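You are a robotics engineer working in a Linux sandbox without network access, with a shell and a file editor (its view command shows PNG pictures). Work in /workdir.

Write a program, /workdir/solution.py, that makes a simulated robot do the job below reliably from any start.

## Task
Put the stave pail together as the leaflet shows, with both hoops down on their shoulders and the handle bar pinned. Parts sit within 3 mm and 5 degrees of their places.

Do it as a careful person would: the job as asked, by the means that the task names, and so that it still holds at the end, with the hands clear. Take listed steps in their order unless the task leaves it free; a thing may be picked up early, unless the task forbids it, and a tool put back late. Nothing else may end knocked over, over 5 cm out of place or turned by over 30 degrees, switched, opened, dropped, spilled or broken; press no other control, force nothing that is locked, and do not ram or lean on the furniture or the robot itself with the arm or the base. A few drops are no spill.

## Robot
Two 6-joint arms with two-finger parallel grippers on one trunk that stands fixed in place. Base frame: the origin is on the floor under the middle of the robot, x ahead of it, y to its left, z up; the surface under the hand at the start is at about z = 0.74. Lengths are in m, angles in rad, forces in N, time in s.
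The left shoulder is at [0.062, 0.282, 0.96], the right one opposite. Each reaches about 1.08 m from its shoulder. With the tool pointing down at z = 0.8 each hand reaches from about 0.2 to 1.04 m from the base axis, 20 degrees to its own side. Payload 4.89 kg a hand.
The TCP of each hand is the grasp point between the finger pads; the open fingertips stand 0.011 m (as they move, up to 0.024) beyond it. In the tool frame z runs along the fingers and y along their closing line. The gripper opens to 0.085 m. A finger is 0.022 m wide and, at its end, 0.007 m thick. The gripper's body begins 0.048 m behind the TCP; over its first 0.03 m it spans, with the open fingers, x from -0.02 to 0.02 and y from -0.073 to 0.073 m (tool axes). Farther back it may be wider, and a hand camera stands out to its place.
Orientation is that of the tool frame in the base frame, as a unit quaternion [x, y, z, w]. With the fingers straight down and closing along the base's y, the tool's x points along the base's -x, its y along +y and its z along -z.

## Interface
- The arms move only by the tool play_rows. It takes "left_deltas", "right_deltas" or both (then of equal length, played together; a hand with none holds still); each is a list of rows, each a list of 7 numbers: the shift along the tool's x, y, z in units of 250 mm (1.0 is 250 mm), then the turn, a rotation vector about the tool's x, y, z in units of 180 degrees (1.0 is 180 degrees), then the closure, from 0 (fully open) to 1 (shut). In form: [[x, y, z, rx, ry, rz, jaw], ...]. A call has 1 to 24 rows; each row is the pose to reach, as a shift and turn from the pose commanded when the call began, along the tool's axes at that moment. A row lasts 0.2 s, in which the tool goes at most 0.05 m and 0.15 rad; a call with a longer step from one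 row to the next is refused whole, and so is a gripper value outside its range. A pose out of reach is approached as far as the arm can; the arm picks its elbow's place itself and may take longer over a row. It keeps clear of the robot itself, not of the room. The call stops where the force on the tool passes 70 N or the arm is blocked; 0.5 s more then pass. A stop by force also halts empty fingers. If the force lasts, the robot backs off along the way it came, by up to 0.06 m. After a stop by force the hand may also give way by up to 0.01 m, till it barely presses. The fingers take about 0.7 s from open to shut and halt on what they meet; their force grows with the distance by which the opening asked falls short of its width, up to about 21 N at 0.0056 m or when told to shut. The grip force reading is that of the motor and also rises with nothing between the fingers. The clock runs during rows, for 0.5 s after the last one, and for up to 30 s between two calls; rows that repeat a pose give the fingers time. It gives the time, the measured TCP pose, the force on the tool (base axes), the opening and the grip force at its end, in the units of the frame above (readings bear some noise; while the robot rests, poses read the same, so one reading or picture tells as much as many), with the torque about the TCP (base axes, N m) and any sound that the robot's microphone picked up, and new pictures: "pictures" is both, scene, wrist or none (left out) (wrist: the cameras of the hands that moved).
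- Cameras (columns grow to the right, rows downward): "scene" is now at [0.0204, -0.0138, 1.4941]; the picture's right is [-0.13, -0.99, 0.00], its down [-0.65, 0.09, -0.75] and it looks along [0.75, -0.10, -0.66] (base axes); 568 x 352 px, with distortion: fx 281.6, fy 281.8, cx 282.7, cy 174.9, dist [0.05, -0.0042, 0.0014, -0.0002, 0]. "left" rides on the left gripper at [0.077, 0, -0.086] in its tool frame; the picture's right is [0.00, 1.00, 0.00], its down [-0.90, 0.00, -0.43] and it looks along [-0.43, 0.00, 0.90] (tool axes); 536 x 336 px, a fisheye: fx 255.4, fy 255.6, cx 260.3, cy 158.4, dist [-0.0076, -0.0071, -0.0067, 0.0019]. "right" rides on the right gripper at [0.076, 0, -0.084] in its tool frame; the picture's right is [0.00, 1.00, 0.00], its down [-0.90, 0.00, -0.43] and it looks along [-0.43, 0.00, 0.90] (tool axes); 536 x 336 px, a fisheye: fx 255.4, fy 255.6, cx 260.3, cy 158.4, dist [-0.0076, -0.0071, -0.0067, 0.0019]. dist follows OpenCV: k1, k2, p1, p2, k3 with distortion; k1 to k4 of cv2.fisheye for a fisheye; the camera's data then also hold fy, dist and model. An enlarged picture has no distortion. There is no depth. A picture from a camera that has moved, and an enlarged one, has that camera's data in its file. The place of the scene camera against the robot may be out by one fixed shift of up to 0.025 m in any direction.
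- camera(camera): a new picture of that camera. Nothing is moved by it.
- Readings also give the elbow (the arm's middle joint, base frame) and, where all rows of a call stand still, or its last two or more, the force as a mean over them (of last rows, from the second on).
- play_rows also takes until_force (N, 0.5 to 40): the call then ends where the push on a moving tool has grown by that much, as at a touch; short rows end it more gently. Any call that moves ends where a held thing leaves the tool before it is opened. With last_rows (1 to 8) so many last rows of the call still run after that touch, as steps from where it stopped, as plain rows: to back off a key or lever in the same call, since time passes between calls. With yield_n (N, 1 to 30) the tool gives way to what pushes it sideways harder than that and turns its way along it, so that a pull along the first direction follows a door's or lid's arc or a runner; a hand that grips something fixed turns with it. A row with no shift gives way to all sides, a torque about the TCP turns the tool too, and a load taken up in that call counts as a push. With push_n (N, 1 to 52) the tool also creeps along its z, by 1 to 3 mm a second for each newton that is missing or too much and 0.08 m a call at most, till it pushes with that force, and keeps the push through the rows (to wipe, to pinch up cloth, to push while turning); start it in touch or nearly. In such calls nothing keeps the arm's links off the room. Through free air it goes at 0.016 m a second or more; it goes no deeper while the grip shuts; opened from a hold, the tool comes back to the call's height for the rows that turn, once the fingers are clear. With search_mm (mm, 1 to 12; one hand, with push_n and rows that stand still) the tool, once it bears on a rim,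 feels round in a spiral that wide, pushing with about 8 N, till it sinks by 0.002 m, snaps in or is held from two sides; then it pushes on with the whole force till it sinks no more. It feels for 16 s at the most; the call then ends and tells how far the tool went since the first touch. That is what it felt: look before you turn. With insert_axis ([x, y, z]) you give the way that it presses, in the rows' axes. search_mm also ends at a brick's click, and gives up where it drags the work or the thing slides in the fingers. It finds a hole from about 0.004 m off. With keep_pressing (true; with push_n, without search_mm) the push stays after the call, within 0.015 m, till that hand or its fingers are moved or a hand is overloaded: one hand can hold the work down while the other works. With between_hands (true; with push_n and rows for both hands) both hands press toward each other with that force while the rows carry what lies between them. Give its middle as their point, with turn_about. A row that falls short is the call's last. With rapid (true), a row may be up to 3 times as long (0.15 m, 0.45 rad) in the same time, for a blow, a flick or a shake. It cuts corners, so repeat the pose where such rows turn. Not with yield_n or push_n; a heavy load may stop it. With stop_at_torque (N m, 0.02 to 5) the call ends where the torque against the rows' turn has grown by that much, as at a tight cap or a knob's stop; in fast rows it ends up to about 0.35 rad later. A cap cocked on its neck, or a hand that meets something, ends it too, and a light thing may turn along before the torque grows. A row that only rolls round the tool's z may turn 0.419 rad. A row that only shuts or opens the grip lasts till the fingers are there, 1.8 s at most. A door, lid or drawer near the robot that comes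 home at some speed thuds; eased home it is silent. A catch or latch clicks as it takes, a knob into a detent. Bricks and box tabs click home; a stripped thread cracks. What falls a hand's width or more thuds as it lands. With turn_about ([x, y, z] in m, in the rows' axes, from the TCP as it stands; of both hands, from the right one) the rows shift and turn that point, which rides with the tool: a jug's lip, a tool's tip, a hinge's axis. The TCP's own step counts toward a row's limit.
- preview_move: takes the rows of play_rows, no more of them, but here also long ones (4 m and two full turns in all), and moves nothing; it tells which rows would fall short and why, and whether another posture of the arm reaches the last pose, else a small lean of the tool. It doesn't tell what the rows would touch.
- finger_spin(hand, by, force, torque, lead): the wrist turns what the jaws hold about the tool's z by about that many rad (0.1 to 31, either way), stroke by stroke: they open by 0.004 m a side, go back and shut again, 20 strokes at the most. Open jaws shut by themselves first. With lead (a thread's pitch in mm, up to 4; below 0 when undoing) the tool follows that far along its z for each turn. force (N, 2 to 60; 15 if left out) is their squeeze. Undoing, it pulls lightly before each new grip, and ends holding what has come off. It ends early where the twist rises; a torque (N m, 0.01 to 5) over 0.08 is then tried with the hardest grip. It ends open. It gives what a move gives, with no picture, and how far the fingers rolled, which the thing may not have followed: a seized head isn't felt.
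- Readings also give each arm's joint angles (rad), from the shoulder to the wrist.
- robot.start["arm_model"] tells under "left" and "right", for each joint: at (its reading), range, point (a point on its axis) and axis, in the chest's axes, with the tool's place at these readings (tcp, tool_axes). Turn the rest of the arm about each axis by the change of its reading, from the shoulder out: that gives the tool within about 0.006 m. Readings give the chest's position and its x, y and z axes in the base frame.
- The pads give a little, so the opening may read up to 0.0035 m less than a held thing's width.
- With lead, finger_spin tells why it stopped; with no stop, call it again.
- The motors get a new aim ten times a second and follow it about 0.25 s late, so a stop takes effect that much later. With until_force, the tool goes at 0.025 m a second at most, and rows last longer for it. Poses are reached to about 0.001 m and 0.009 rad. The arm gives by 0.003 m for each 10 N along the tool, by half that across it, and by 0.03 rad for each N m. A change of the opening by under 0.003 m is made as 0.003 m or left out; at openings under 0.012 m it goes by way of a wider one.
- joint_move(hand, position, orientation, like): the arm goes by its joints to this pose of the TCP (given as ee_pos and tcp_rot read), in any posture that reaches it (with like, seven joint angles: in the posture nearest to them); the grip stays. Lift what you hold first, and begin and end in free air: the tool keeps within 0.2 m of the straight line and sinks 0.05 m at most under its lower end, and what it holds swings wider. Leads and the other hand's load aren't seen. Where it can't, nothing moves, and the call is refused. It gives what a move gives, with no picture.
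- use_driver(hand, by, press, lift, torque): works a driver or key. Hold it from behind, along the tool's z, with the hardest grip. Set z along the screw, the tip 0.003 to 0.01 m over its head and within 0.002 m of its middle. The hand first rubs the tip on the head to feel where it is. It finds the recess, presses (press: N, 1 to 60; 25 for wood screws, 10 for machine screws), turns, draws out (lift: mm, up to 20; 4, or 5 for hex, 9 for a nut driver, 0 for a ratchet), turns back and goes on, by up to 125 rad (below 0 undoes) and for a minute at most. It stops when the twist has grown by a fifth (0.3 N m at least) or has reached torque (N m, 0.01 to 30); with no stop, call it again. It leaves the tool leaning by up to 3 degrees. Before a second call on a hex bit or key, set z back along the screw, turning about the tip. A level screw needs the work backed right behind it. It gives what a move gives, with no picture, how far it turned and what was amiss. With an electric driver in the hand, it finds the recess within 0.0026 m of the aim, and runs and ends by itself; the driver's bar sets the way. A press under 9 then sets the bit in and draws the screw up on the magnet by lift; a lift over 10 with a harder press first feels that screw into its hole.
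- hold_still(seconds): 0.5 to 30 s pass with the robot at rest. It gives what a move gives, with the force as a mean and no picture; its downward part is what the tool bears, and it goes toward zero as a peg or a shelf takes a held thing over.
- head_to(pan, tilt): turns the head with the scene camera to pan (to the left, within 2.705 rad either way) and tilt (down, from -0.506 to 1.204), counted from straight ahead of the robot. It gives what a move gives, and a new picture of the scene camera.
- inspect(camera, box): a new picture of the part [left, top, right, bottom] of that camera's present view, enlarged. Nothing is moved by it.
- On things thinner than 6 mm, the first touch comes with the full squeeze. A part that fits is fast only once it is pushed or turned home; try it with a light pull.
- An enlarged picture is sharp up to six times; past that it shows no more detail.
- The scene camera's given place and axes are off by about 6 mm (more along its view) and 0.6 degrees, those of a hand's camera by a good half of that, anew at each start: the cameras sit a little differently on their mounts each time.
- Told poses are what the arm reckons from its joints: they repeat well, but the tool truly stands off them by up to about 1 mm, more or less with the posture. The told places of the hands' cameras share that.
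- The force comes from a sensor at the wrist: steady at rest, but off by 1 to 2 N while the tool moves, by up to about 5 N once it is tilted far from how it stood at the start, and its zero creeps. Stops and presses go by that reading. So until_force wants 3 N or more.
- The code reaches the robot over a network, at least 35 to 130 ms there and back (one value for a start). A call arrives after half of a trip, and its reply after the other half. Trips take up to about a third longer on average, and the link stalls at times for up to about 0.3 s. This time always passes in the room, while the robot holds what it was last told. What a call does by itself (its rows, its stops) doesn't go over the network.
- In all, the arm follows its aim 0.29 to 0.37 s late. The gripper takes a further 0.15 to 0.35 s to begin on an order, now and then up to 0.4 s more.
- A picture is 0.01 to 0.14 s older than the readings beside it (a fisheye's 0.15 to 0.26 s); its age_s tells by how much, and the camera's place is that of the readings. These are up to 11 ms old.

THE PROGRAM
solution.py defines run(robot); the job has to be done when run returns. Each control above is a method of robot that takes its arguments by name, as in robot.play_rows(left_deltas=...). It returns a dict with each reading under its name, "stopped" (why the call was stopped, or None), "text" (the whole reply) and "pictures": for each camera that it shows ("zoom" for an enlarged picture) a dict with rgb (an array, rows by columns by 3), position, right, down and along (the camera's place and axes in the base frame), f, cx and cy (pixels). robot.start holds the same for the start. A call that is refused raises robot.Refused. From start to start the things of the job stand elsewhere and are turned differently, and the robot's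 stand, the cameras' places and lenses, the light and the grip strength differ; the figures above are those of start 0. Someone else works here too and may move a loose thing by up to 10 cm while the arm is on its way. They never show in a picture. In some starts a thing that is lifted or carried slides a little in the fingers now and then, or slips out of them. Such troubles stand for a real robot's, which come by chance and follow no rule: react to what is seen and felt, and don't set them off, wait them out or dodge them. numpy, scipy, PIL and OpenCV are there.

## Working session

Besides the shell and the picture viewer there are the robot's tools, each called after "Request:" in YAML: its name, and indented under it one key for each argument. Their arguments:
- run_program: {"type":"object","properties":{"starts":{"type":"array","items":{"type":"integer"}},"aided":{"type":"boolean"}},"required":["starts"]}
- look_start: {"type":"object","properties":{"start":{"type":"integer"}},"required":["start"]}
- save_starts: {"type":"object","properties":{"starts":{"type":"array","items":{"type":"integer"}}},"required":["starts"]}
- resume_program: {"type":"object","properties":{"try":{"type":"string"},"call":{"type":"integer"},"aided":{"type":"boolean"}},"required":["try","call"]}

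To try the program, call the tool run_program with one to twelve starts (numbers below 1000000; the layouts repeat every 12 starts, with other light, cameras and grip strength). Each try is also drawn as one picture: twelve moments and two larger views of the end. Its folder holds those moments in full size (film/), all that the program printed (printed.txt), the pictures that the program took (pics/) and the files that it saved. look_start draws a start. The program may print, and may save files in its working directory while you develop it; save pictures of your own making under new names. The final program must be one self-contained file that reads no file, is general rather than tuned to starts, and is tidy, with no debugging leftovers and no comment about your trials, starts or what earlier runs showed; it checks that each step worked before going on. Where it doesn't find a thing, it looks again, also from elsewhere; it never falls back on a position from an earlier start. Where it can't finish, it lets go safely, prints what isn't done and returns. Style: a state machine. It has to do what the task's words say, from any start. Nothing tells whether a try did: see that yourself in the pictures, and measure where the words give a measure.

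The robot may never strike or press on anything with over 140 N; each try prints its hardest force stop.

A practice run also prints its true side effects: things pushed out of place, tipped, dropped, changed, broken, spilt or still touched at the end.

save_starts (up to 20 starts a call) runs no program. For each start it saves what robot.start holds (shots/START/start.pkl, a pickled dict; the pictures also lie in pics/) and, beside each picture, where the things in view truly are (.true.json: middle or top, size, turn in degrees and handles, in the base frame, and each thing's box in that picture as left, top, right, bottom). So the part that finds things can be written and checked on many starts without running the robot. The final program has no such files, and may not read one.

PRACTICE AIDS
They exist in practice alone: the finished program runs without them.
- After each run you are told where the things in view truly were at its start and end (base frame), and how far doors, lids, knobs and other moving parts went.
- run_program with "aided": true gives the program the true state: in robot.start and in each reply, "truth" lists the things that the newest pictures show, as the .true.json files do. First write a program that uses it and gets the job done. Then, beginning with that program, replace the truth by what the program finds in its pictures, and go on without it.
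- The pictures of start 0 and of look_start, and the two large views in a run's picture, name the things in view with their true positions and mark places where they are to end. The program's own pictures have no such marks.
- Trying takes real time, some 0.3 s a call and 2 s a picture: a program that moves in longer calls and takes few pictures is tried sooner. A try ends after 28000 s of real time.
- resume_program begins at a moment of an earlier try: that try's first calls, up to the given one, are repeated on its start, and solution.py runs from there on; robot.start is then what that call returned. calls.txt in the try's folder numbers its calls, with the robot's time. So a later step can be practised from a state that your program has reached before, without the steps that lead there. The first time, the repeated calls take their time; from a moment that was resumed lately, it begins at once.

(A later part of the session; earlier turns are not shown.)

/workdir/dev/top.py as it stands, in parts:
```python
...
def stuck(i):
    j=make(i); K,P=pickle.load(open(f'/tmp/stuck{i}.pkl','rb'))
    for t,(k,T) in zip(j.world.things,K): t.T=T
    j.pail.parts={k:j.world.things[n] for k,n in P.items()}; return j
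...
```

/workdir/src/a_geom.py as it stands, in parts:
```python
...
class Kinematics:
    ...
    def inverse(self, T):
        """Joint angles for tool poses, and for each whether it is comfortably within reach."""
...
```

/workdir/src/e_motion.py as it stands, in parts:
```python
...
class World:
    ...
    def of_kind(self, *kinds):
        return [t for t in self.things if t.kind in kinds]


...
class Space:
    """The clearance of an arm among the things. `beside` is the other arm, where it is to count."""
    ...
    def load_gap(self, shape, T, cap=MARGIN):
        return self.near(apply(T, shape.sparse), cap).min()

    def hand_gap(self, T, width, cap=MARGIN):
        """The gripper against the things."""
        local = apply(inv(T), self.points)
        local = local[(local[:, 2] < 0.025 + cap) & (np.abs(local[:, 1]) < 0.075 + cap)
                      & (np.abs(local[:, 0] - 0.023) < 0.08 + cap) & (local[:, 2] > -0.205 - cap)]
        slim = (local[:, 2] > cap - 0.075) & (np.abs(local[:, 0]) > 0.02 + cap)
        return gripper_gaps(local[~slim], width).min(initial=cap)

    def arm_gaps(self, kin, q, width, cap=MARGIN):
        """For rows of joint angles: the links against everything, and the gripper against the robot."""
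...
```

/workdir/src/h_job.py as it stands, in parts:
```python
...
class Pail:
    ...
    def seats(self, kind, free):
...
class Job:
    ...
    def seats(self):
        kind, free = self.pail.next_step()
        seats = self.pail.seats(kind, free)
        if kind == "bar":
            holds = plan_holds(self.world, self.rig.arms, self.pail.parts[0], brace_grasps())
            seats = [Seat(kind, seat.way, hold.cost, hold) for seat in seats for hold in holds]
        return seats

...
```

View /workdir/v/a.png

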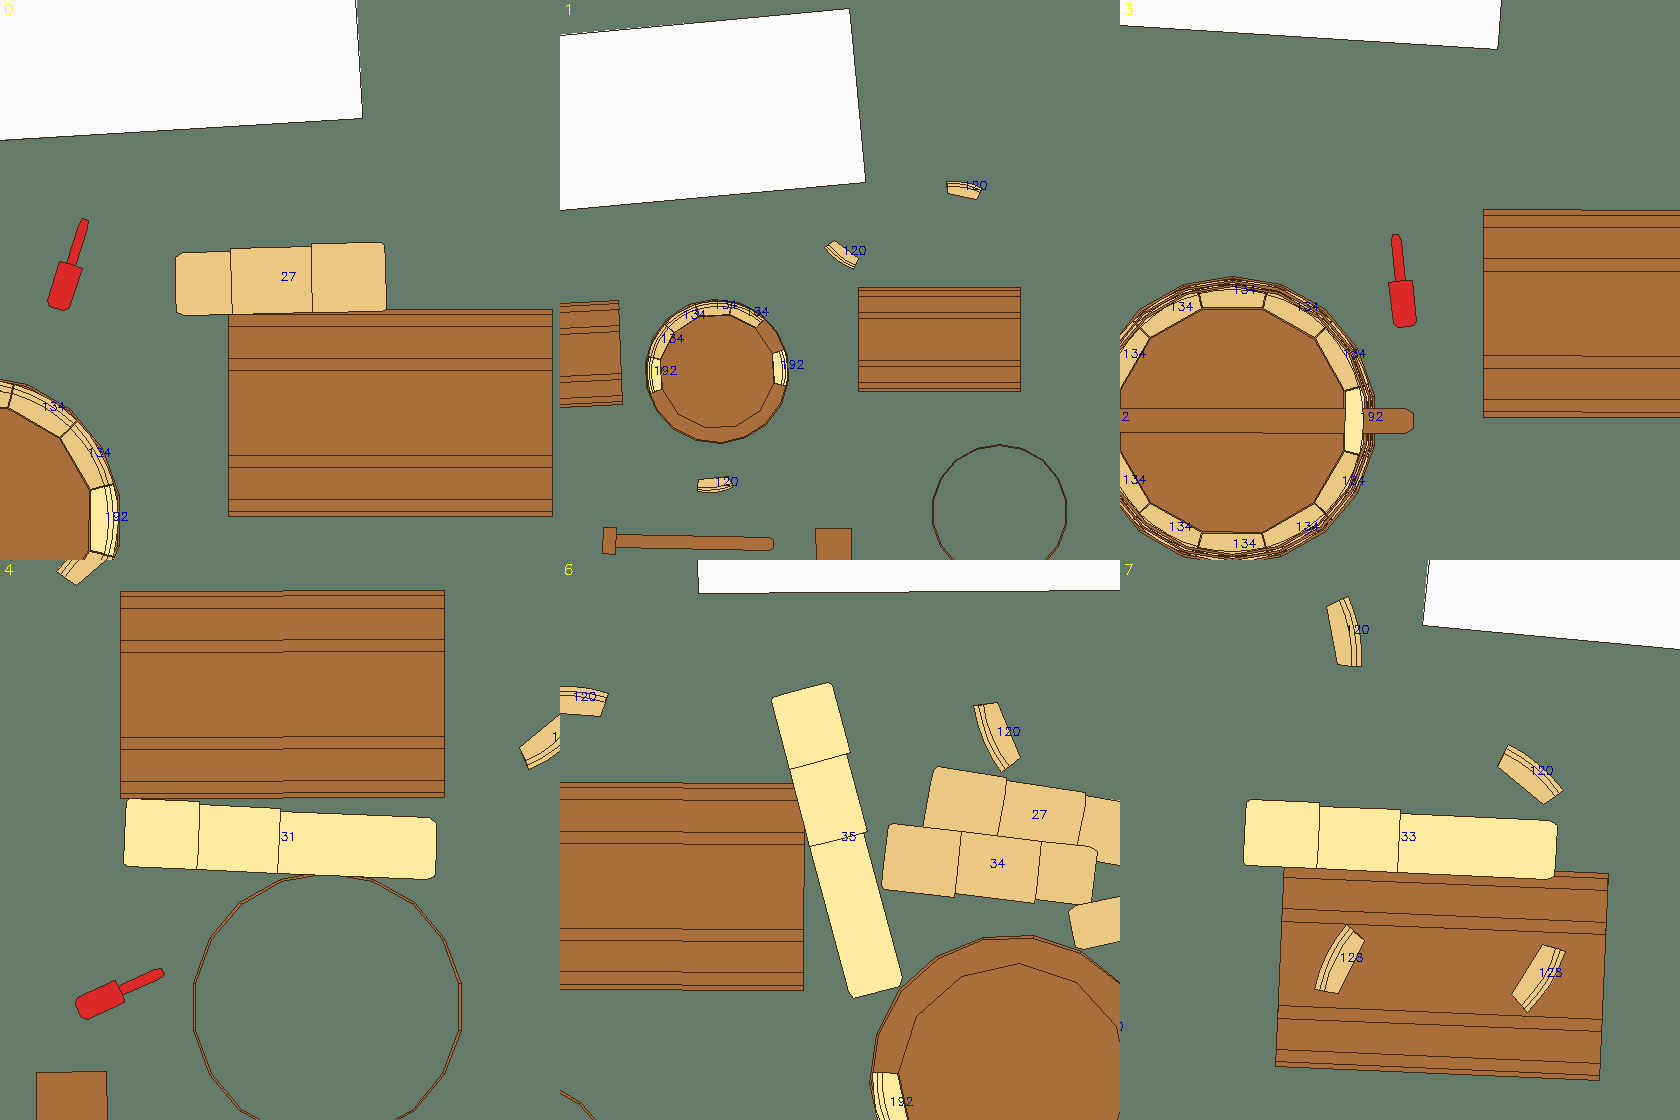

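```bash
cd /workdir/dev; cat > t17.py <<'E'
from top import *
j=stuck(1); seats=j.seats(); L=[t for t in j.world.of_kind('short') if t not in j.pail.members]; th=L[1]; sp=Space(j.world,[th])
print(len(seats),[round(sp.load_gap(th.shape,s.way[0])*1000) for s in seats])
for arm in j.rig.arms:
    for g in GRASPS['short']:
        if g.final and g.cost<0.4 and abs(g.T[0,3])<0.003:
            s=seats[1]; tools=s.way@g.T; q,ok=arm.kin.inverse(tools)
            print(arm.side,g.T[:3,2].round(2),g.T[:3,0].round(2),ok,q[-1].round(2),(sp.arm_gaps(arm.kin,q,g.width)*1000).round(),[round(sp.hand_gap(T,g.width)*1000) for T in tools])
E
python t17.py
```

```text
2 [13, 1]
left [ 0.  0. -1.] [-1.  0.  0.] [False False False] [ 0.35  1.38  0.    1.38  1.57 -2.21] [25. 25. 25.] [25, -2, -2]
left [ 0.  0. -1.] [ 1. -0.  0.] [False False False] [0.35 1.38 0.   1.38 1.57 0.93] [25. 25. 25.] [25, -2, -2]
left [ 0.26  0.   -0.97] [-0.97  0.   -0.26] [False False False] [ 0.3   1.38  0.    1.21  1.37 -2.28] [25. 25. 25.] [25, 1, 1]
left [ 0.26  0.   -0.97] [ 0.97 -0.    0.26] [False False False] [0.3  1.38 0.   1.21 1.37 0.86] [25. 25. 25.] [25, 1, 1]
left [-0.26  0.   -0.97] [-0.97  0.    0.26] [False  True  True] [ 0.41  1.2   0.43  1.78  1.79 -2.17] [25. 25. 25.] [25, -5, -9]
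left [-0.26  0.   -0.97] [ 0.97  0.   -0.26] [False  True  True] [0.41 1.2  0.43 1.78 1.79 0.97] [25. 25. 25.] [25, -5, -9]
right [ 0.  0. -1.] [-1.  0.  0.] [False False  True] [0.31 1.25 0.26 1.52 1.57 2.87] [25. 25. 25.] [25, -2, -2]
right [ 0.  0. -1.] [ 1. -0.  0.] [False False  True] [ 0.31  1.25  0.26  1.52  1.57 -0.27] [25. 25. 25.] [25, -2, -2]
right [ 0.26  0.   -0.97] [-0.97  0.   -0.26] [False False False] [0.33 1.37 0.   1.12 1.64 2.9 ] [25. 25. 25.] [25, 1, 1]
right [ 0.26  0.   -0.97] [ 0.97 -0.    0.26] [False False False] [ 0.33  1.37  0.    1.12  1.64 -0.24] [25. 25. 25.] [25, 1, 1]
right [-0.26  0.   -0.97] [-0.97  0.    0.26] [ True  True  True] [0.29 1.01 0.84 2.1  1.5  2.86] [25. 25. 25.] [25, -5, -9]
right [-0.26  0.   -0.97] [ 0.97  0.   -0.26] [ True  True  True] [ 0.29  1.01  0.84  2.1   1.5  -0.28] [25. 25. 25.] [25, -5, -9]
```

```bash
cd /workdir; ls; wc -l src/*.py dev/*.py; cat src/a_geom.py src/b_camera.py
```

```text
dev
pics
runs
shots
solution.py
src
start0
v
   160 src/a_geom.py
    97 src/b_camera.py
   307 src/c_shapes.py
   260 src/d_fit.py
   305 src/e_motion.py
   330 src/f_grasp.py
   337 src/g_find.py
   390 src/h_job.py
    31 dev/colstat.py
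    40 dev/common.py
    68 dev/devrun.py
    39 dev/dry.py
    37 dev/ev.py
    61 dev/explore_lib.py
    32 dev/oracle10.py
    10 dev/raw.py
    22 dev/rect.py
    28 dev/regress.py
    14 dev/sheet.py
    21 dev/show.py
    16 dev/t1.py
     8 dev/t10.py
    12 dev/t11.py
    19 dev/t12.py
    19 dev/t13.py
     8 dev/t14.py
    15 dev/t15.py
    12 dev/t16.py
     8 dev/t17.py
    59 dev/t2.py
     9 dev/t3.py
     8 dev/t4.py
    21 dev/t5.py
    28 dev/t6.py
    38 dev/t7.py
    13 dev/t8.py
    16 dev/t9.py
    21 dev/top.py
  2919 total
import functools
import itertools
import math

import cv2
import numpy as np
from scipy import ndimage, optimize
from scipy.sparse import csgraph
from scipy.spatial import ConvexHull, cKDTree
from scipy.spatial.transform import Rotation

# ---------------------------------------------------------------- geometry

EX, EY, EZ = np.eye(3)
DOWN = np.diag([-1.0, 1.0, -1.0])


def unit(v):
    v = np.asarray(v, float)
    return v / (np.linalg.norm(v, axis=-1, keepdims=True) + 1e-12)


def rot(vec):
    return cv2.Rodrigues(np.asarray(vec, float).reshape(3, 1))[0]


def rotvec(R):
    return Rotation.from_matrix(R).as_rotvec()


def pose(p=(0, 0, 0), R=None):
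    T = np.eye(4)
    T[:3, 3] = p
    if R is not None:
        T[:3, :3] = R
    return T


def turned(vec):
    return pose(R=rot(vec))


def inv(T):
    return pose(-T[:3, :3].T @ T[:3, 3], T[:3, :3].T)


def apply(T, pts):
    return pts @ T[:3, :3].T + T[:3, 3]


def shifted(T, d):
    return pose(T[:3, 3] + d, T[:3, :3])


def nudged(T, d):
    """T moved by the twist d (shift, then rotation vector) in its own axes."""
    return T @ pose(d[:3], rot(d[3:]))


def twist(A, B):
    D = inv(A) @ B
    return np.r_[D[:3, 3], rotvec(D[:3, :3])]


def gap(A, B):
    d = twist(A, B)
    return np.linalg.norm(d[:3]), np.linalg.norm(d[3:])


def between(A, B, t):
    return nudged(A, twist(A, B) * t)


def frame(z, x):
    z = unit(z)
    x = unit(x - z * (x @ z))
    return np.column_stack([x, np.cross(z, x), z])


def heading(a):
    return np.array([math.cos(a), math.sin(a), 0.0])


def yaw_of(T):
    return math.atan2(T[1, 0], T[0, 0])


def tilt_of(T):
    return math.acos(np.clip(T[2, 2], -1, 1))


def wrap(a, period=2 * math.pi):
    return (a + period / 2) % period - period / 2


def axis_turns(axis, angles):
    return Rotation.from_rotvec(np.outer(angles, axis)).as_matrix()


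# -------------------------------------------------------------- kinematics

class Kinematics:
    """Closed-form model of one arm; the right arm is the left one's mirror image."""

    JOINTS = [0, 1, 3, 4, 5, 6]

    def __init__(self, model, chest):
        point = np.array(model["point"])[self.JOINTS]
        axis = np.array(model["axis"])[self.JOINTS]
        side = axis[1]
        flat = lambda v: np.linalg.norm(v - side * (v @ side))
        self.chest = chest
        self.sign = math.copysign(1.0, point[0, 1])
        self.mirror = np.array([1.0, self.sign, 1.0])
        self.base = np.r_[point[0, :2], point[1, 2]] * self.mirror
        self.upper = flat(point[2] - point[1])
        self.fore = flat(point[3] - point[2])
        self.offset = abs((point[4] - point[0]) @ side)
        self.knuckle = (point[5] - point[4]) @ axis[4] * self.sign
        self.hand = abs((np.array(model["tcp"]) - point[4]) @ axis[5])
        self.limits = np.array(model["range"])[self.JOINTS]

    def forward(self, q):
        """Tool poses and link points (shoulder, elbow, three wrist joints) for rows of joint angles."""
        q = np.atleast_2d(q)
        swing = axis_turns(EZ, -q[:, 0])
        ex, ey = swing[:, :, 0], swing[:, :, 1]
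        up = lambda a: ex * np.sin(a)[:, None] + EZ * np.cos(a)[:, None]
        pitch = q[:, 1] + q[:, 2] - q[:, 3]
        R = swing @ axis_turns(EY, pitch) @ axis_turns(EX, q[:, 4] - math.pi / 2) @ axis_turns(EZ, q[:, 5]) @ DOWN
        elbow = self.base + self.upper * up(q[:, 1])
        wrist1 = elbow + self.fore * up(q[:, 1] + q[:, 2])
        wrist2 = wrist1 - self.offset * ey
        wrist3 = wrist2 + self.knuckle * up(pitch + math.pi / 2)
        T = np.tile(np.eye(4), (len(q), 1, 1))
        T[:, :3, 3] = (wrist3 + self.hand * R[:, :, 2]) * self.mirror
        T[:, :3, :3] = R * np.outer(self.mirror, self.mirror)
        links = np.stack([np.broadcast_to(self.base, elbow.shape), elbow, wrist1, wrist2, wrist3], 1)
        return self.chest @ T, apply(self.chest, links * self.mirror)

    def inverse(self, T):
        """Joint angles for tool poses, and for each whether it is comfortably within reach."""
        T = inv(self.chest) @ np.reshape(T, (-1, 4, 4))
        R = T[:, :3, :3] * np.outer(self.mirror, self.mirror)
        w = T[:, :3, 3] * self.mirror - self.hand * R[:, :, 2] - self.base
        rho = np.maximum(np.hypot(w[:, 0], w[:, 1]), self.offset + 1e-6)
        psi = np.arctan2(w[:, 1], w[:, 0]) + np.arcsin(self.offset / rho)
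        local = axis_turns(EZ, -psi) @ R
        z = local[:, :, 2]
        q5 = np.arccos(np.clip(-z[:, 1], -1, 1))
        pitch = np.arctan2(-z[:, 0], -z[:, 2])
        roll = axis_turns(EX, math.pi / 2 - q5) @ axis_turns(EY, -pitch) @ local @ DOWN
        out = np.sqrt(rho ** 2 - self.offset ** 2) - self.knuckle * np.cos(pitch)
        up = w[:, 2] + self.knuckle * np.sin(pitch)
        bend = (out ** 2 + up ** 2 - self.upper ** 2 - self.fore ** 2) / (2 * self.upper * self.fore)
        q3 = np.arccos(np.clip(bend, -1, 1))
        q2 = np.arctan2(out, up) - np.arctan2(self.fore * np.sin(q3), self.upper + self.fore * np.cos(q3))
        q = np.column_stack([-psi, q2, q3, q2 + q3 - pitch, q5, np.arctan2(roll[:, 1, 0], roll[:, 0, 0])])
        ok = np.all((q > self.limits[:, 0] + 0.06) & (q < self.limits[:, 1] - 0.06), 1)
        return q, ok & (q3 > 0.25) & (np.sin(q5) > 0.3)
from a_geom import *  # dev

# ----------------------------------------------------------------- cameras

TABLE_COLOUR = np.array([100.0, 122.0, 106.0])


class View:
    """One picture with its lens and place, and the robot's own parts that may show in it."""

    def __init__(self, picture, mount, hands=(), balls=()):
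        self.rgb = picture["rgb"]
        self.told = pose(picture["position"], tidy(np.array([picture[k] for k in ("right", "down", "along")]).T))
        self.focal = np.array([picture["f"], picture.get("fy", picture["f"])])
        self.centre = np.array([picture["cx"], picture["cy"]]) - 0.5
        self.model = picture.get("model")
        self.dist = picture.get("dist")
        self.mount = mount
        self.jitter = Correction(0.0007, 0.001)
        self.hands, self.balls = hands, balls
        self.size = np.array(self.rgb.shape[1::-1])
        self.cache = {}

    @property
    def pose(self):
        return self.told @ self.mount.T @ self.jitter.T

    def pixels(self, c):
        """Pixels of points given in the camera's own axes."""
        if self.model == "fisheye":
            r = np.hypot(c[..., 0], c[..., 1]) + 1e-9
            t = np.arctan2(r, c[..., 2])
            k, s = self.dist, np.minimum(t * t, 1.6)
            scale = t * (1 + s * (k[0] + s * (k[1] + s * (k[2] + s * k[3])))) / r
            return c[..., :2] * scale[..., None] * self.focal + self.centre
        n = c[..., :2] / np.maximum(c[..., 2:], 1e-3)
        if self.model == "radial":
            k, x, y = self.dist, n[..., 0], n[..., 1]
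            s = np.minimum(x * x + y * y, 4)
            g = 1 + s * (k[0] + s * (k[1] + s * k[4]))
            n = np.stack([x * g + 2 * k[2] * x * y + k[3] * (s + 2 * x * x),
                          y * g + k[2] * (s + 2 * y * y) + 2 * k[3] * x * y], -1)
        return n * self.focal + self.centre

    def project(self, pts):
        return self.pixels(apply(inv(self.pose), pts))

    def rays(self, px):
        n = (np.asarray(px, float) - self.centre) / self.focal
        if self.model == "fisheye":
            r = np.linalg.norm(n, axis=-1) + 1e-9
            t, k = r, self.dist
            for _ in range(4):
                s = np.minimum(t * t, 1.6)
                t = r / (1 + s * (k[0] + s * (k[1] + s * (k[2] + s * k[3]))))
            c = np.concatenate([n * (np.sin(t) / r)[..., None], np.cos(t)[..., None]], -1)
        else:
            c = np.concatenate([n, np.ones_like(n[..., :1])], -1)
            for _ in range(5 if self.model else 0):
                c[..., :2] += (px - self.pixels(c)) / self.focal
        return unit(c) @ self.pose[:3, :3].T

    def on_plane(self, px, z):
        d, o = self.rays(px), self.pose[:3, 3]
        return o + d * ((z - o[2]) / np.minimum(d[..., 2], -1e-3))[..., None]

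    def inside(self, px, margin=0):
        return np.all((px >= margin) & (px <= self.size - 1 - margin), -1)


def tidy(R):
    u, _, vt = np.linalg.svd(R)
    return u @ vt


class Correction:
    """A small unknown error in a camera's told place, and how large it is likely to be."""

    def __init__(self, shift, turn):
        self.T = np.eye(4)
        self.spread = (shift,) * 3 + (turn,) * 3


class Mount(Correction):
    """What all pictures of one camera share."""

    def __init__(self, shift, turn):
        super().__init__(shift, turn)
        self.table_colour = TABLE_COLOUR


def sample(image, px, mode=cv2.INTER_LINEAR, outside=0):
    flat = np.asarray(px, np.float32).reshape(-1, 2)
    padded = np.zeros((-(-max(len(flat), 1) // 512) * 512, 2), np.float32)
    padded[:len(flat)] = flat
    out = cv2.remap(image, padded.reshape(-1, 512, 2), None, mode, borderValue=(outside,) * 4)
    return out.reshape((-1,) + image.shape[2:])[:len(flat)].reshape(px.shape[:-1] + image.shape[2:])
```

```bash
cd /workdir; cat src/c_shapes.py
```

```text
from b_camera import *  # dev

# ------------------------------------------------------- shapes of the parts

MM = 0.001
FACETS = 12
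FACET = 2 * math.pi / FACETS
APOTHEM = 64.0 * MM                                  # pail's axis to a seated stave's inner face
STAVE_RADII = np.array([80.0, 77.3, 74.5]) * MM      # outer face: foot, middle and top section
SHOULDERS = np.array([42.0, 88.0]) * MM
STAVE_LENGTH = {"short": 120 * MM, "long": 178 * MM}
EYE_Z, EYE = 157 * MM, 15.2 * MM                     # the square hole of a long stave
RIM_FOOT, FLOOR, PLATE_EDGE, PLATE_TOP, RIM_TOP = np.array([4.0, 14.0, 24.0, 26.3, 27.9]) * MM
PLATE_FLAT, PLATE, RIM = np.array([61.9, 63.7, 82.6]) * MM
HOOPS = {"wide": [80.1 * MM, 24 * MM], "narrow": [77.7 * MM, 15 * MM]}     # outer radius, height
HOOP_WALL = 1.3 * MM
BAR_SIDE, BAR_END, BAR_NECK, BAR_HOLE = np.array([14.0, 97.3, -82.2, 81.2]) * MM
PIN_SHAFT, PIN_HEAD, PIN_R, PIN_HEAD_R = np.array([27.0, 26.0, 2.9, 6.8]) * MM
RACK = np.array([92.6, 59.2, 9, 19.5, 52.75, 27.75, 3.5]) * MM
BLOCK = np.array([20.2, 22.0]) * MM
LEAFLET = np.array([420, 148.5, 261, 200]) * MM


class Shape:
    """A solid made of convex pieces: edge samples for fitting, planes for hiding, points for clearance."""

    def __init__(self, pieces, step=4 * MM, edges=True):
        self.pieces = [np.asarray(p, float) for p in pieces]
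        hulls = [ConvexHull(p) for p in self.pieces]
        planes = [np.unique(np.round(h.equations, 6), axis=0) for h in hulls]
        most = max(len(p) for p in planes)
        self.planes = np.array([np.vstack([p] + [p[:1]] * (most - len(p))) for p in planes])
        corners = np.vstack(self.pieces)
        self.low, self.high = corners.min(0), corners.max(0)
        self.middle = (self.low + self.high) / 2
        self.radius = np.linalg.norm(corners - self.middle, axis=1).max()
        self.edges = np.zeros((0, 13))
        skin = []
        for i, hull in enumerate(hulls):
            skin.append(hull_skin(hull, step))
            if edges:
                rows = hull_edges(hull, step)
                buried = np.delete(self.depths(rows[:, :3]), i, 1) < 0.2 * MM
                self.edges = np.vstack([self.edges, rows[~buried.any(1)]])
        skin = np.vstack(skin)
        self.skin = thinned(skin, 0.7 * step)
        self.sparse = thinned(skin, 7 * MM)

    def depths(self, pts):
        """For each point and piece, how far outside it the point lies (negative inside)."""
        flat = self.planes.reshape(-1, 4)
        return (pts @ flat[:, :3].T + flat[:, 3]).reshape(len(pts), *self.planes.shape[:2]).max(2)

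    def hides(self, eye, pts, grow):
        """Whether the solid, grown by `grow`, lies between the eye and each point."""
        flat = self.planes.reshape(-1, 4)
        start = flat[:, :3] @ eye + flat[:, 3] - grow
        rate = (pts - eye) @ flat[:, :3].T
        t = -start / np.where(np.abs(rate) < 1e-9, 1e-9, rate)
        size = (len(pts),) + self.planes.shape[:2]
        enter = np.where(rate < 0, t, 0.0).reshape(size).max(2)
        leave = np.where(rate >= 0, t, 1.0).reshape(size).min(2)
        return (enter < np.minimum(leave, 1.0)).any(1)

    def add_line(self, a, b, n1, n2, crease=0.0, step=4 * MM):
        self.edges = np.vstack([self.edges, edge_rows(np.array(a, float), np.array(b, float), n1, n2, crease, step)])

    def add_circle(self, centre, radius, up, out, crease=0.0, count=72):
        """An edge round z whose faces look along z by `up` and away from the axis by `out`."""
        a = (np.arange(count) + 0.5) * 2 * math.pi / count
        r = np.column_stack([np.cos(a), np.sin(a), 0 * a])
        rows = np.column_stack([centre + radius * r, np.cross(EZ, r), 0 * r + up * EZ, out * r, 0 * a + crease])
        self.edges = np.vstack([self.edges, rows])


def thinned(pts, step):
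    return pts[np.unique(np.round(pts / step), axis=0, return_index=True)[1]]


def edge_rows(a, b, n1, n2, crease, step):
    """Samples along an edge: point, direction, both faces' normals, weight where it is no outline."""
    count = max(1, round(np.linalg.norm(b - a) / step))
    t = (np.arange(count)[:, None] + 0.5) / count
    return np.hstack([a + t * (b - a), np.tile(np.r_[unit(b - a), n1, n2, crease], (count, 1))])


def hull_edges(hull, step):
    rows = []
    for i, (corners, others) in enumerate(zip(hull.simplices, hull.neighbors)):
        for k, j in enumerate(others):
            n1, n2 = hull.equations[i, :3], hull.equations[j, :3]
            a, b = hull.points[np.delete(corners, k)]
            if j > i and n1 @ n2 < 0.9998 and np.linalg.norm(a - b) > 0.6 * step:
                rows.append(edge_rows(a, b, n1, n2, 0.0, step))
    return np.vstack(rows + [np.zeros((0, 13))])


def hull_skin(hull, step):
    pts = [hull.points]
    for a, b, c in hull.points[hull.simplices]:
        n = int(max(np.linalg.norm(b - a), np.linalg.norm(c - a), np.linalg.norm(c - b)) / (0.7 * step)) + 1
        u, v = np.nonzero(np.add.outer(np.arange(n + 1), np.arange(n + 1)) <= n)
        pts.append(a + np.outer(u / n, b - a) + np.outer(v / n, c - a))
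    return np.vstack(pts)


def cuboid(x, y, z):
    return np.array([[a, b, c] for a in x for b in y for c in z], float)


def layers(*rings):
    """Corners of a convex piece from (outline in x and y, z) pairs."""
    return np.vstack([np.column_stack([ring, np.full(len(ring), z)]) for ring, z in rings])


def polygon(radius, count, turn=0.0):
    a = turn + np.arange(count) * 2 * math.pi / count
    return radius * np.column_stack([np.cos(a), np.sin(a)])


def ring_pieces(outer, inner, z0, z1, count=18):
    o, i = polygon(outer, count), polygon(inner, count)
    quads = [np.array([o[k - 1], o[k], i[k], i[k - 1]]) for k in range(count)]
    return [layers((q, z0), (q, z1)) for q in quads]


def stave_outline(radius, inset=0.0, seam=0.2 * MM):
    half = FACET / 2
    side = seam + inset
    a = np.linspace(-1, 1, 5) * (half - side / radius)
    arc = np.column_stack([np.sin(a), np.cos(a)]) * (radius - inset) - [0, APOTHEM]
    x = (APOTHEM + inset / 2) * math.tan(half) - side
    return np.vstack([arc, [[x, inset / 2], [-x, inset / 2]]])


def stave_shape(kind):
    """x across, y from the inner face outward, z from the foot up."""
    top = STAVE_LENGTH[kind]
    foot, waist, neck = (stave_outline(r) for r in STAVE_RADII)
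    shape = Shape([layers((stave_outline(STAVE_RADII[0], 1.6 * MM), 0), (foot, 2 * MM), (foot, SHOULDERS[0])),
                   layers((waist, SHOULDERS[0]), (waist, SHOULDERS[1])),
                   layers((neck, SHOULDERS[1]), (neck, top - 4.5 * MM), (stave_outline(STAVE_RADII[2], 2 * MM), top))])
    e = shape.edges
    step = (np.abs(e[:, 2, None] - SHOULDERS).min(1) < 0.1 * MM) & (e[:, 1] > 8 * MM)
    e[step, 12] = 1.0
    if kind == "long":
        h = EYE / 2
        for y, n in ((0.0, -EY), (STAVE_RADII[2] - APOTHEM - 0.3 * MM, EY)):
            for s in (-1, 1):
                shape.add_line((s * h, y, EYE_Z - h), (s * h, y, EYE_Z + h), n, n, 1.0, 3 * MM)
                shape.add_line((-h, y, EYE_Z + s * h), (h, y, EYE_Z + s * h), n, n, 1.0, 3 * MM)
    return shape


def bottom_shape():
    corner = 1 / math.cos(FACET / 2)
    plate, top = polygon(PLATE * corner, FACETS, FACET / 2), polygon(PLATE_FLAT * corner, FACETS, FACET / 2)
    disc = polygon(RIM - MM, 18)
    core = layers((plate, FLOOR), (plate, PLATE_EDGE), (top, PLATE_TOP))
    shape = Shape([core, layers((0.9 * disc, 0), (disc, RIM_FOOT), (disc, FLOOR))]
                  + ring_pieces(RIM, RIM - HOOP_WALL, RIM_FOOT, RIM_TOP), edges=False)
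    rows = hull_edges(ConvexHull(core), 5 * MM)
    rows = rows[np.abs(rows[:, 5]) < 0.1]
    rows[:, 12] = 0.5
    shape.edges = rows
    shape.add_circle(RIM_TOP * EZ, RIM, 1, 1, count=96)
    shape.add_circle(RIM_FOOT * EZ, RIM, -1, 1, count=96)
    return shape


def hoop_shape(kind):
    radius, height = HOOPS[kind]
    shape = Shape(ring_pieces(radius, radius - HOOP_WALL, 0, height), edges=False)
    for z, up in ((height, 1), (0, -1)):
        shape.add_circle(z * EZ, radius, up, 1)
        shape.add_circle(z * EZ, radius - HOOP_WALL, up, -1)
    return shape


def bar_shape():
    """x from the head to the tip, z along the pin's hole."""
    h = BAR_SIDE / 2
    shaft = np.vstack([cuboid((BAR_NECK, BAR_END - 4.5 * MM), (-h, h), (-h, h)),
                       cuboid((BAR_END,), (-4.2 * MM, 4.2 * MM), (-4.2 * MM, 4.2 * MM))])
    shape = Shape([cuboid((-BAR_END, BAR_NECK), (-15 * MM, 15 * MM), (-h, h)), shaft])
    for up in (-1, 1):
        shape.add_circle(np.array([BAR_HOLE, 0, up * h]), 3.6 * MM, up, 0, 1.0, 12)
    return shape


def pin_shape():
    """z from the tip to the head."""
    disc = lambda r: polygon(r, 16)
    top = PIN_SHAFT + PIN_HEAD
    return Shape([layers((disc(1.9 * MM), 0), (disc(PIN_R), 4 * MM), (disc(PIN_R), PIN_SHAFT)),
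                  layers((disc(PIN_HEAD_R), PIN_SHAFT), (disc(PIN_HEAD_R), top - 2.5 * MM), (disc(4.7 * MM), top))],
                 step=2 * MM)


def rack_shape():
    length, width, floor, top, outer, inner, rail = RACK
    x = (-length, length)
    rails = [cuboid(x, (y - rail, y + rail), (floor, top)) for y in (-outer, -inner, inner, outer)]
    return Shape([cuboid(x, (-width, width), (0, floor))] + rails, step=5 * MM)


def leaflet_shape():
    """x from the front edge to the back; only the printed sheet has edges."""
    width, depth, height, foot = LEAFLET
    corners = [np.array([x, y, z]) for x, z in ((0, 0.003), (depth, height)) for y in (-width / 2, width / 2)]
    shape = Shape([corners + [c + [0.004, 0, -0.003] for c in corners] + list(cuboid((foot,), (-width / 2, width / 2), (0,)))],
                  step=7 * MM, edges=False)
    face = unit([-height, 0, depth])
    for i, j in ((0, 1), (1, 3), (3, 2), (2, 0)):
        shape.add_line(corners[i], corners[j], face, 0.1 * np.cross(face, unit(corners[j] - corners[i])) - face, 1.0, 8 * MM)
    return shape


def part_shapes():
    shapes = {kind: stave_shape(kind) for kind in STAVE_LENGTH}
    shapes.update({kind: hoop_shape(kind) for kind in HOOPS})
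    block = Shape([cuboid((-BLOCK[0], BLOCK[0]), (-BLOCK[0], BLOCK[0]), (0, BLOCK[1]))])
    shapes.update(bottom=bottom_shape(), bar=bar_shape(), pin=pin_shape(), rack=rack_shape(), block=block,
                  leaflet=leaflet_shape())
    return shapes


SHAPES = part_shapes()


class Thing:
    def __init__(self, kind, T, shape=None):
        self.kind, self.T, self.shape = kind, T, shape or SHAPES[kind]
        self.score = self.visible = 0.0

    @property
    def middle(self):
        return apply(self.T, self.shape.middle)

    @property
    def skin(self):
        return apply(self.T, self.shape.skin)

    def at(self, T):
        return Thing(self.kind, T, self.shape)


# -------------------------------------------------------- shape of the robot

OPEN = 85 * MM


def fingertip(width):
    """How far the fingertips stand beyond the TCP at this opening."""
    return math.sqrt((57.5 * MM) ** 2 - (min(width, OPEN) / 2 - 5.5 * MM) ** 2) - 33 * MM


def gripper_boxes(width):
    """Rows of (x0, x1, y0, y1, z0, z1) in the tool frame, for y >= 0; the pad comes first."""
    h, tip = width / 2 / MM, fingertip(width) / MM
    return MM * np.array([
        (-11, 11, h, h + 7, tip - 38, tip),
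        (-7.5, 7.5, h + 6, h + 13.5, tip - 40, tip - 5),
        (-13.5, 13.5, h + 1, h + 18, tip - 50, tip - 38),
        (-14, 14, h + 1, h + 31, tip - 60, tip - 44),
        (-19.5, 19.5, h / 2, h + 14, -90, tip - 56),
        (-14, 14, h, min(h + 41, 75), tip - 76, tip - 58),
        (-14, 14, 0, 62 + 0.3 * h, -100, tip - 74),
        (-19.5, 19.5, 0, 42, -100, -48),
        (-40, 40, 0, 42, -205, -88),
        (-57, -35, 0, 17, -127, -78),
        (35, 103, 0, 17, -130, -78)])


def gripper_corners(width, grow=0.0):
    """The corners of the gripper's boxes, both halves."""
    boxes = gripper_boxes(width) + grow * np.array([-1, 1] * 3)
    half = np.stack([boxes[:, [x, y, z]] for x in (0, 1) for y in (2, 3) for z in (4, 5)], 1)
    return np.vstack([half, half * [1, -1, 1]])


@functools.lru_cache(maxsize=None)
def gripper_skin(millimetres):
    hulls = [ConvexHull(corners) for corners in gripper_corners(millimetres * MM)]
    return thinned(np.vstack([hull_skin(hull, 7 * MM) for hull in hulls]), 4 * MM)


def gripper_gaps(local, width):
    """Distances from points in the tool frame to the gripper, negative inside it."""
    boxes = gripper_boxes(width)
    p = np.stack([local[..., 0], np.abs(local[..., 1]), local[..., 2]], -1)[..., None, :]
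    d = np.maximum(boxes[:, 0::2] - p, p - boxes[:, 1::2])
    return (np.sqrt((np.maximum(d, 0) ** 2).sum(-1)) + np.minimum(d.max(-1), 0)).min(-1)


TRUNK, TRUNK_RADIUS = np.outer(np.arange(0.6, 1.6, 0.12), EZ), 0.15
BALL_RADII = np.array([0.065] * 6 + [0.068] * 2 + [0.048] * 7 + [0.058] * 5)


def arm_balls(links):
    """Centres of the balls that cover an arm, for rows of link points."""
    shoulder, elbow, first, second, third = np.moveaxis(links, -2, 0)
    inward = second - first
    row = lambda a, b, ts: [a + t * (b - a) for t in ts]
    return np.stack(row(shoulder + inward, elbow + inward, np.linspace(0, 1, 6)) + [elbow + inward / 2]
                    + row(elbow, first, np.arange(8) / 8) + row(first, second, (0, 0.5))
                    + row(second, third, (0, 0.5, 1)), -2)
```

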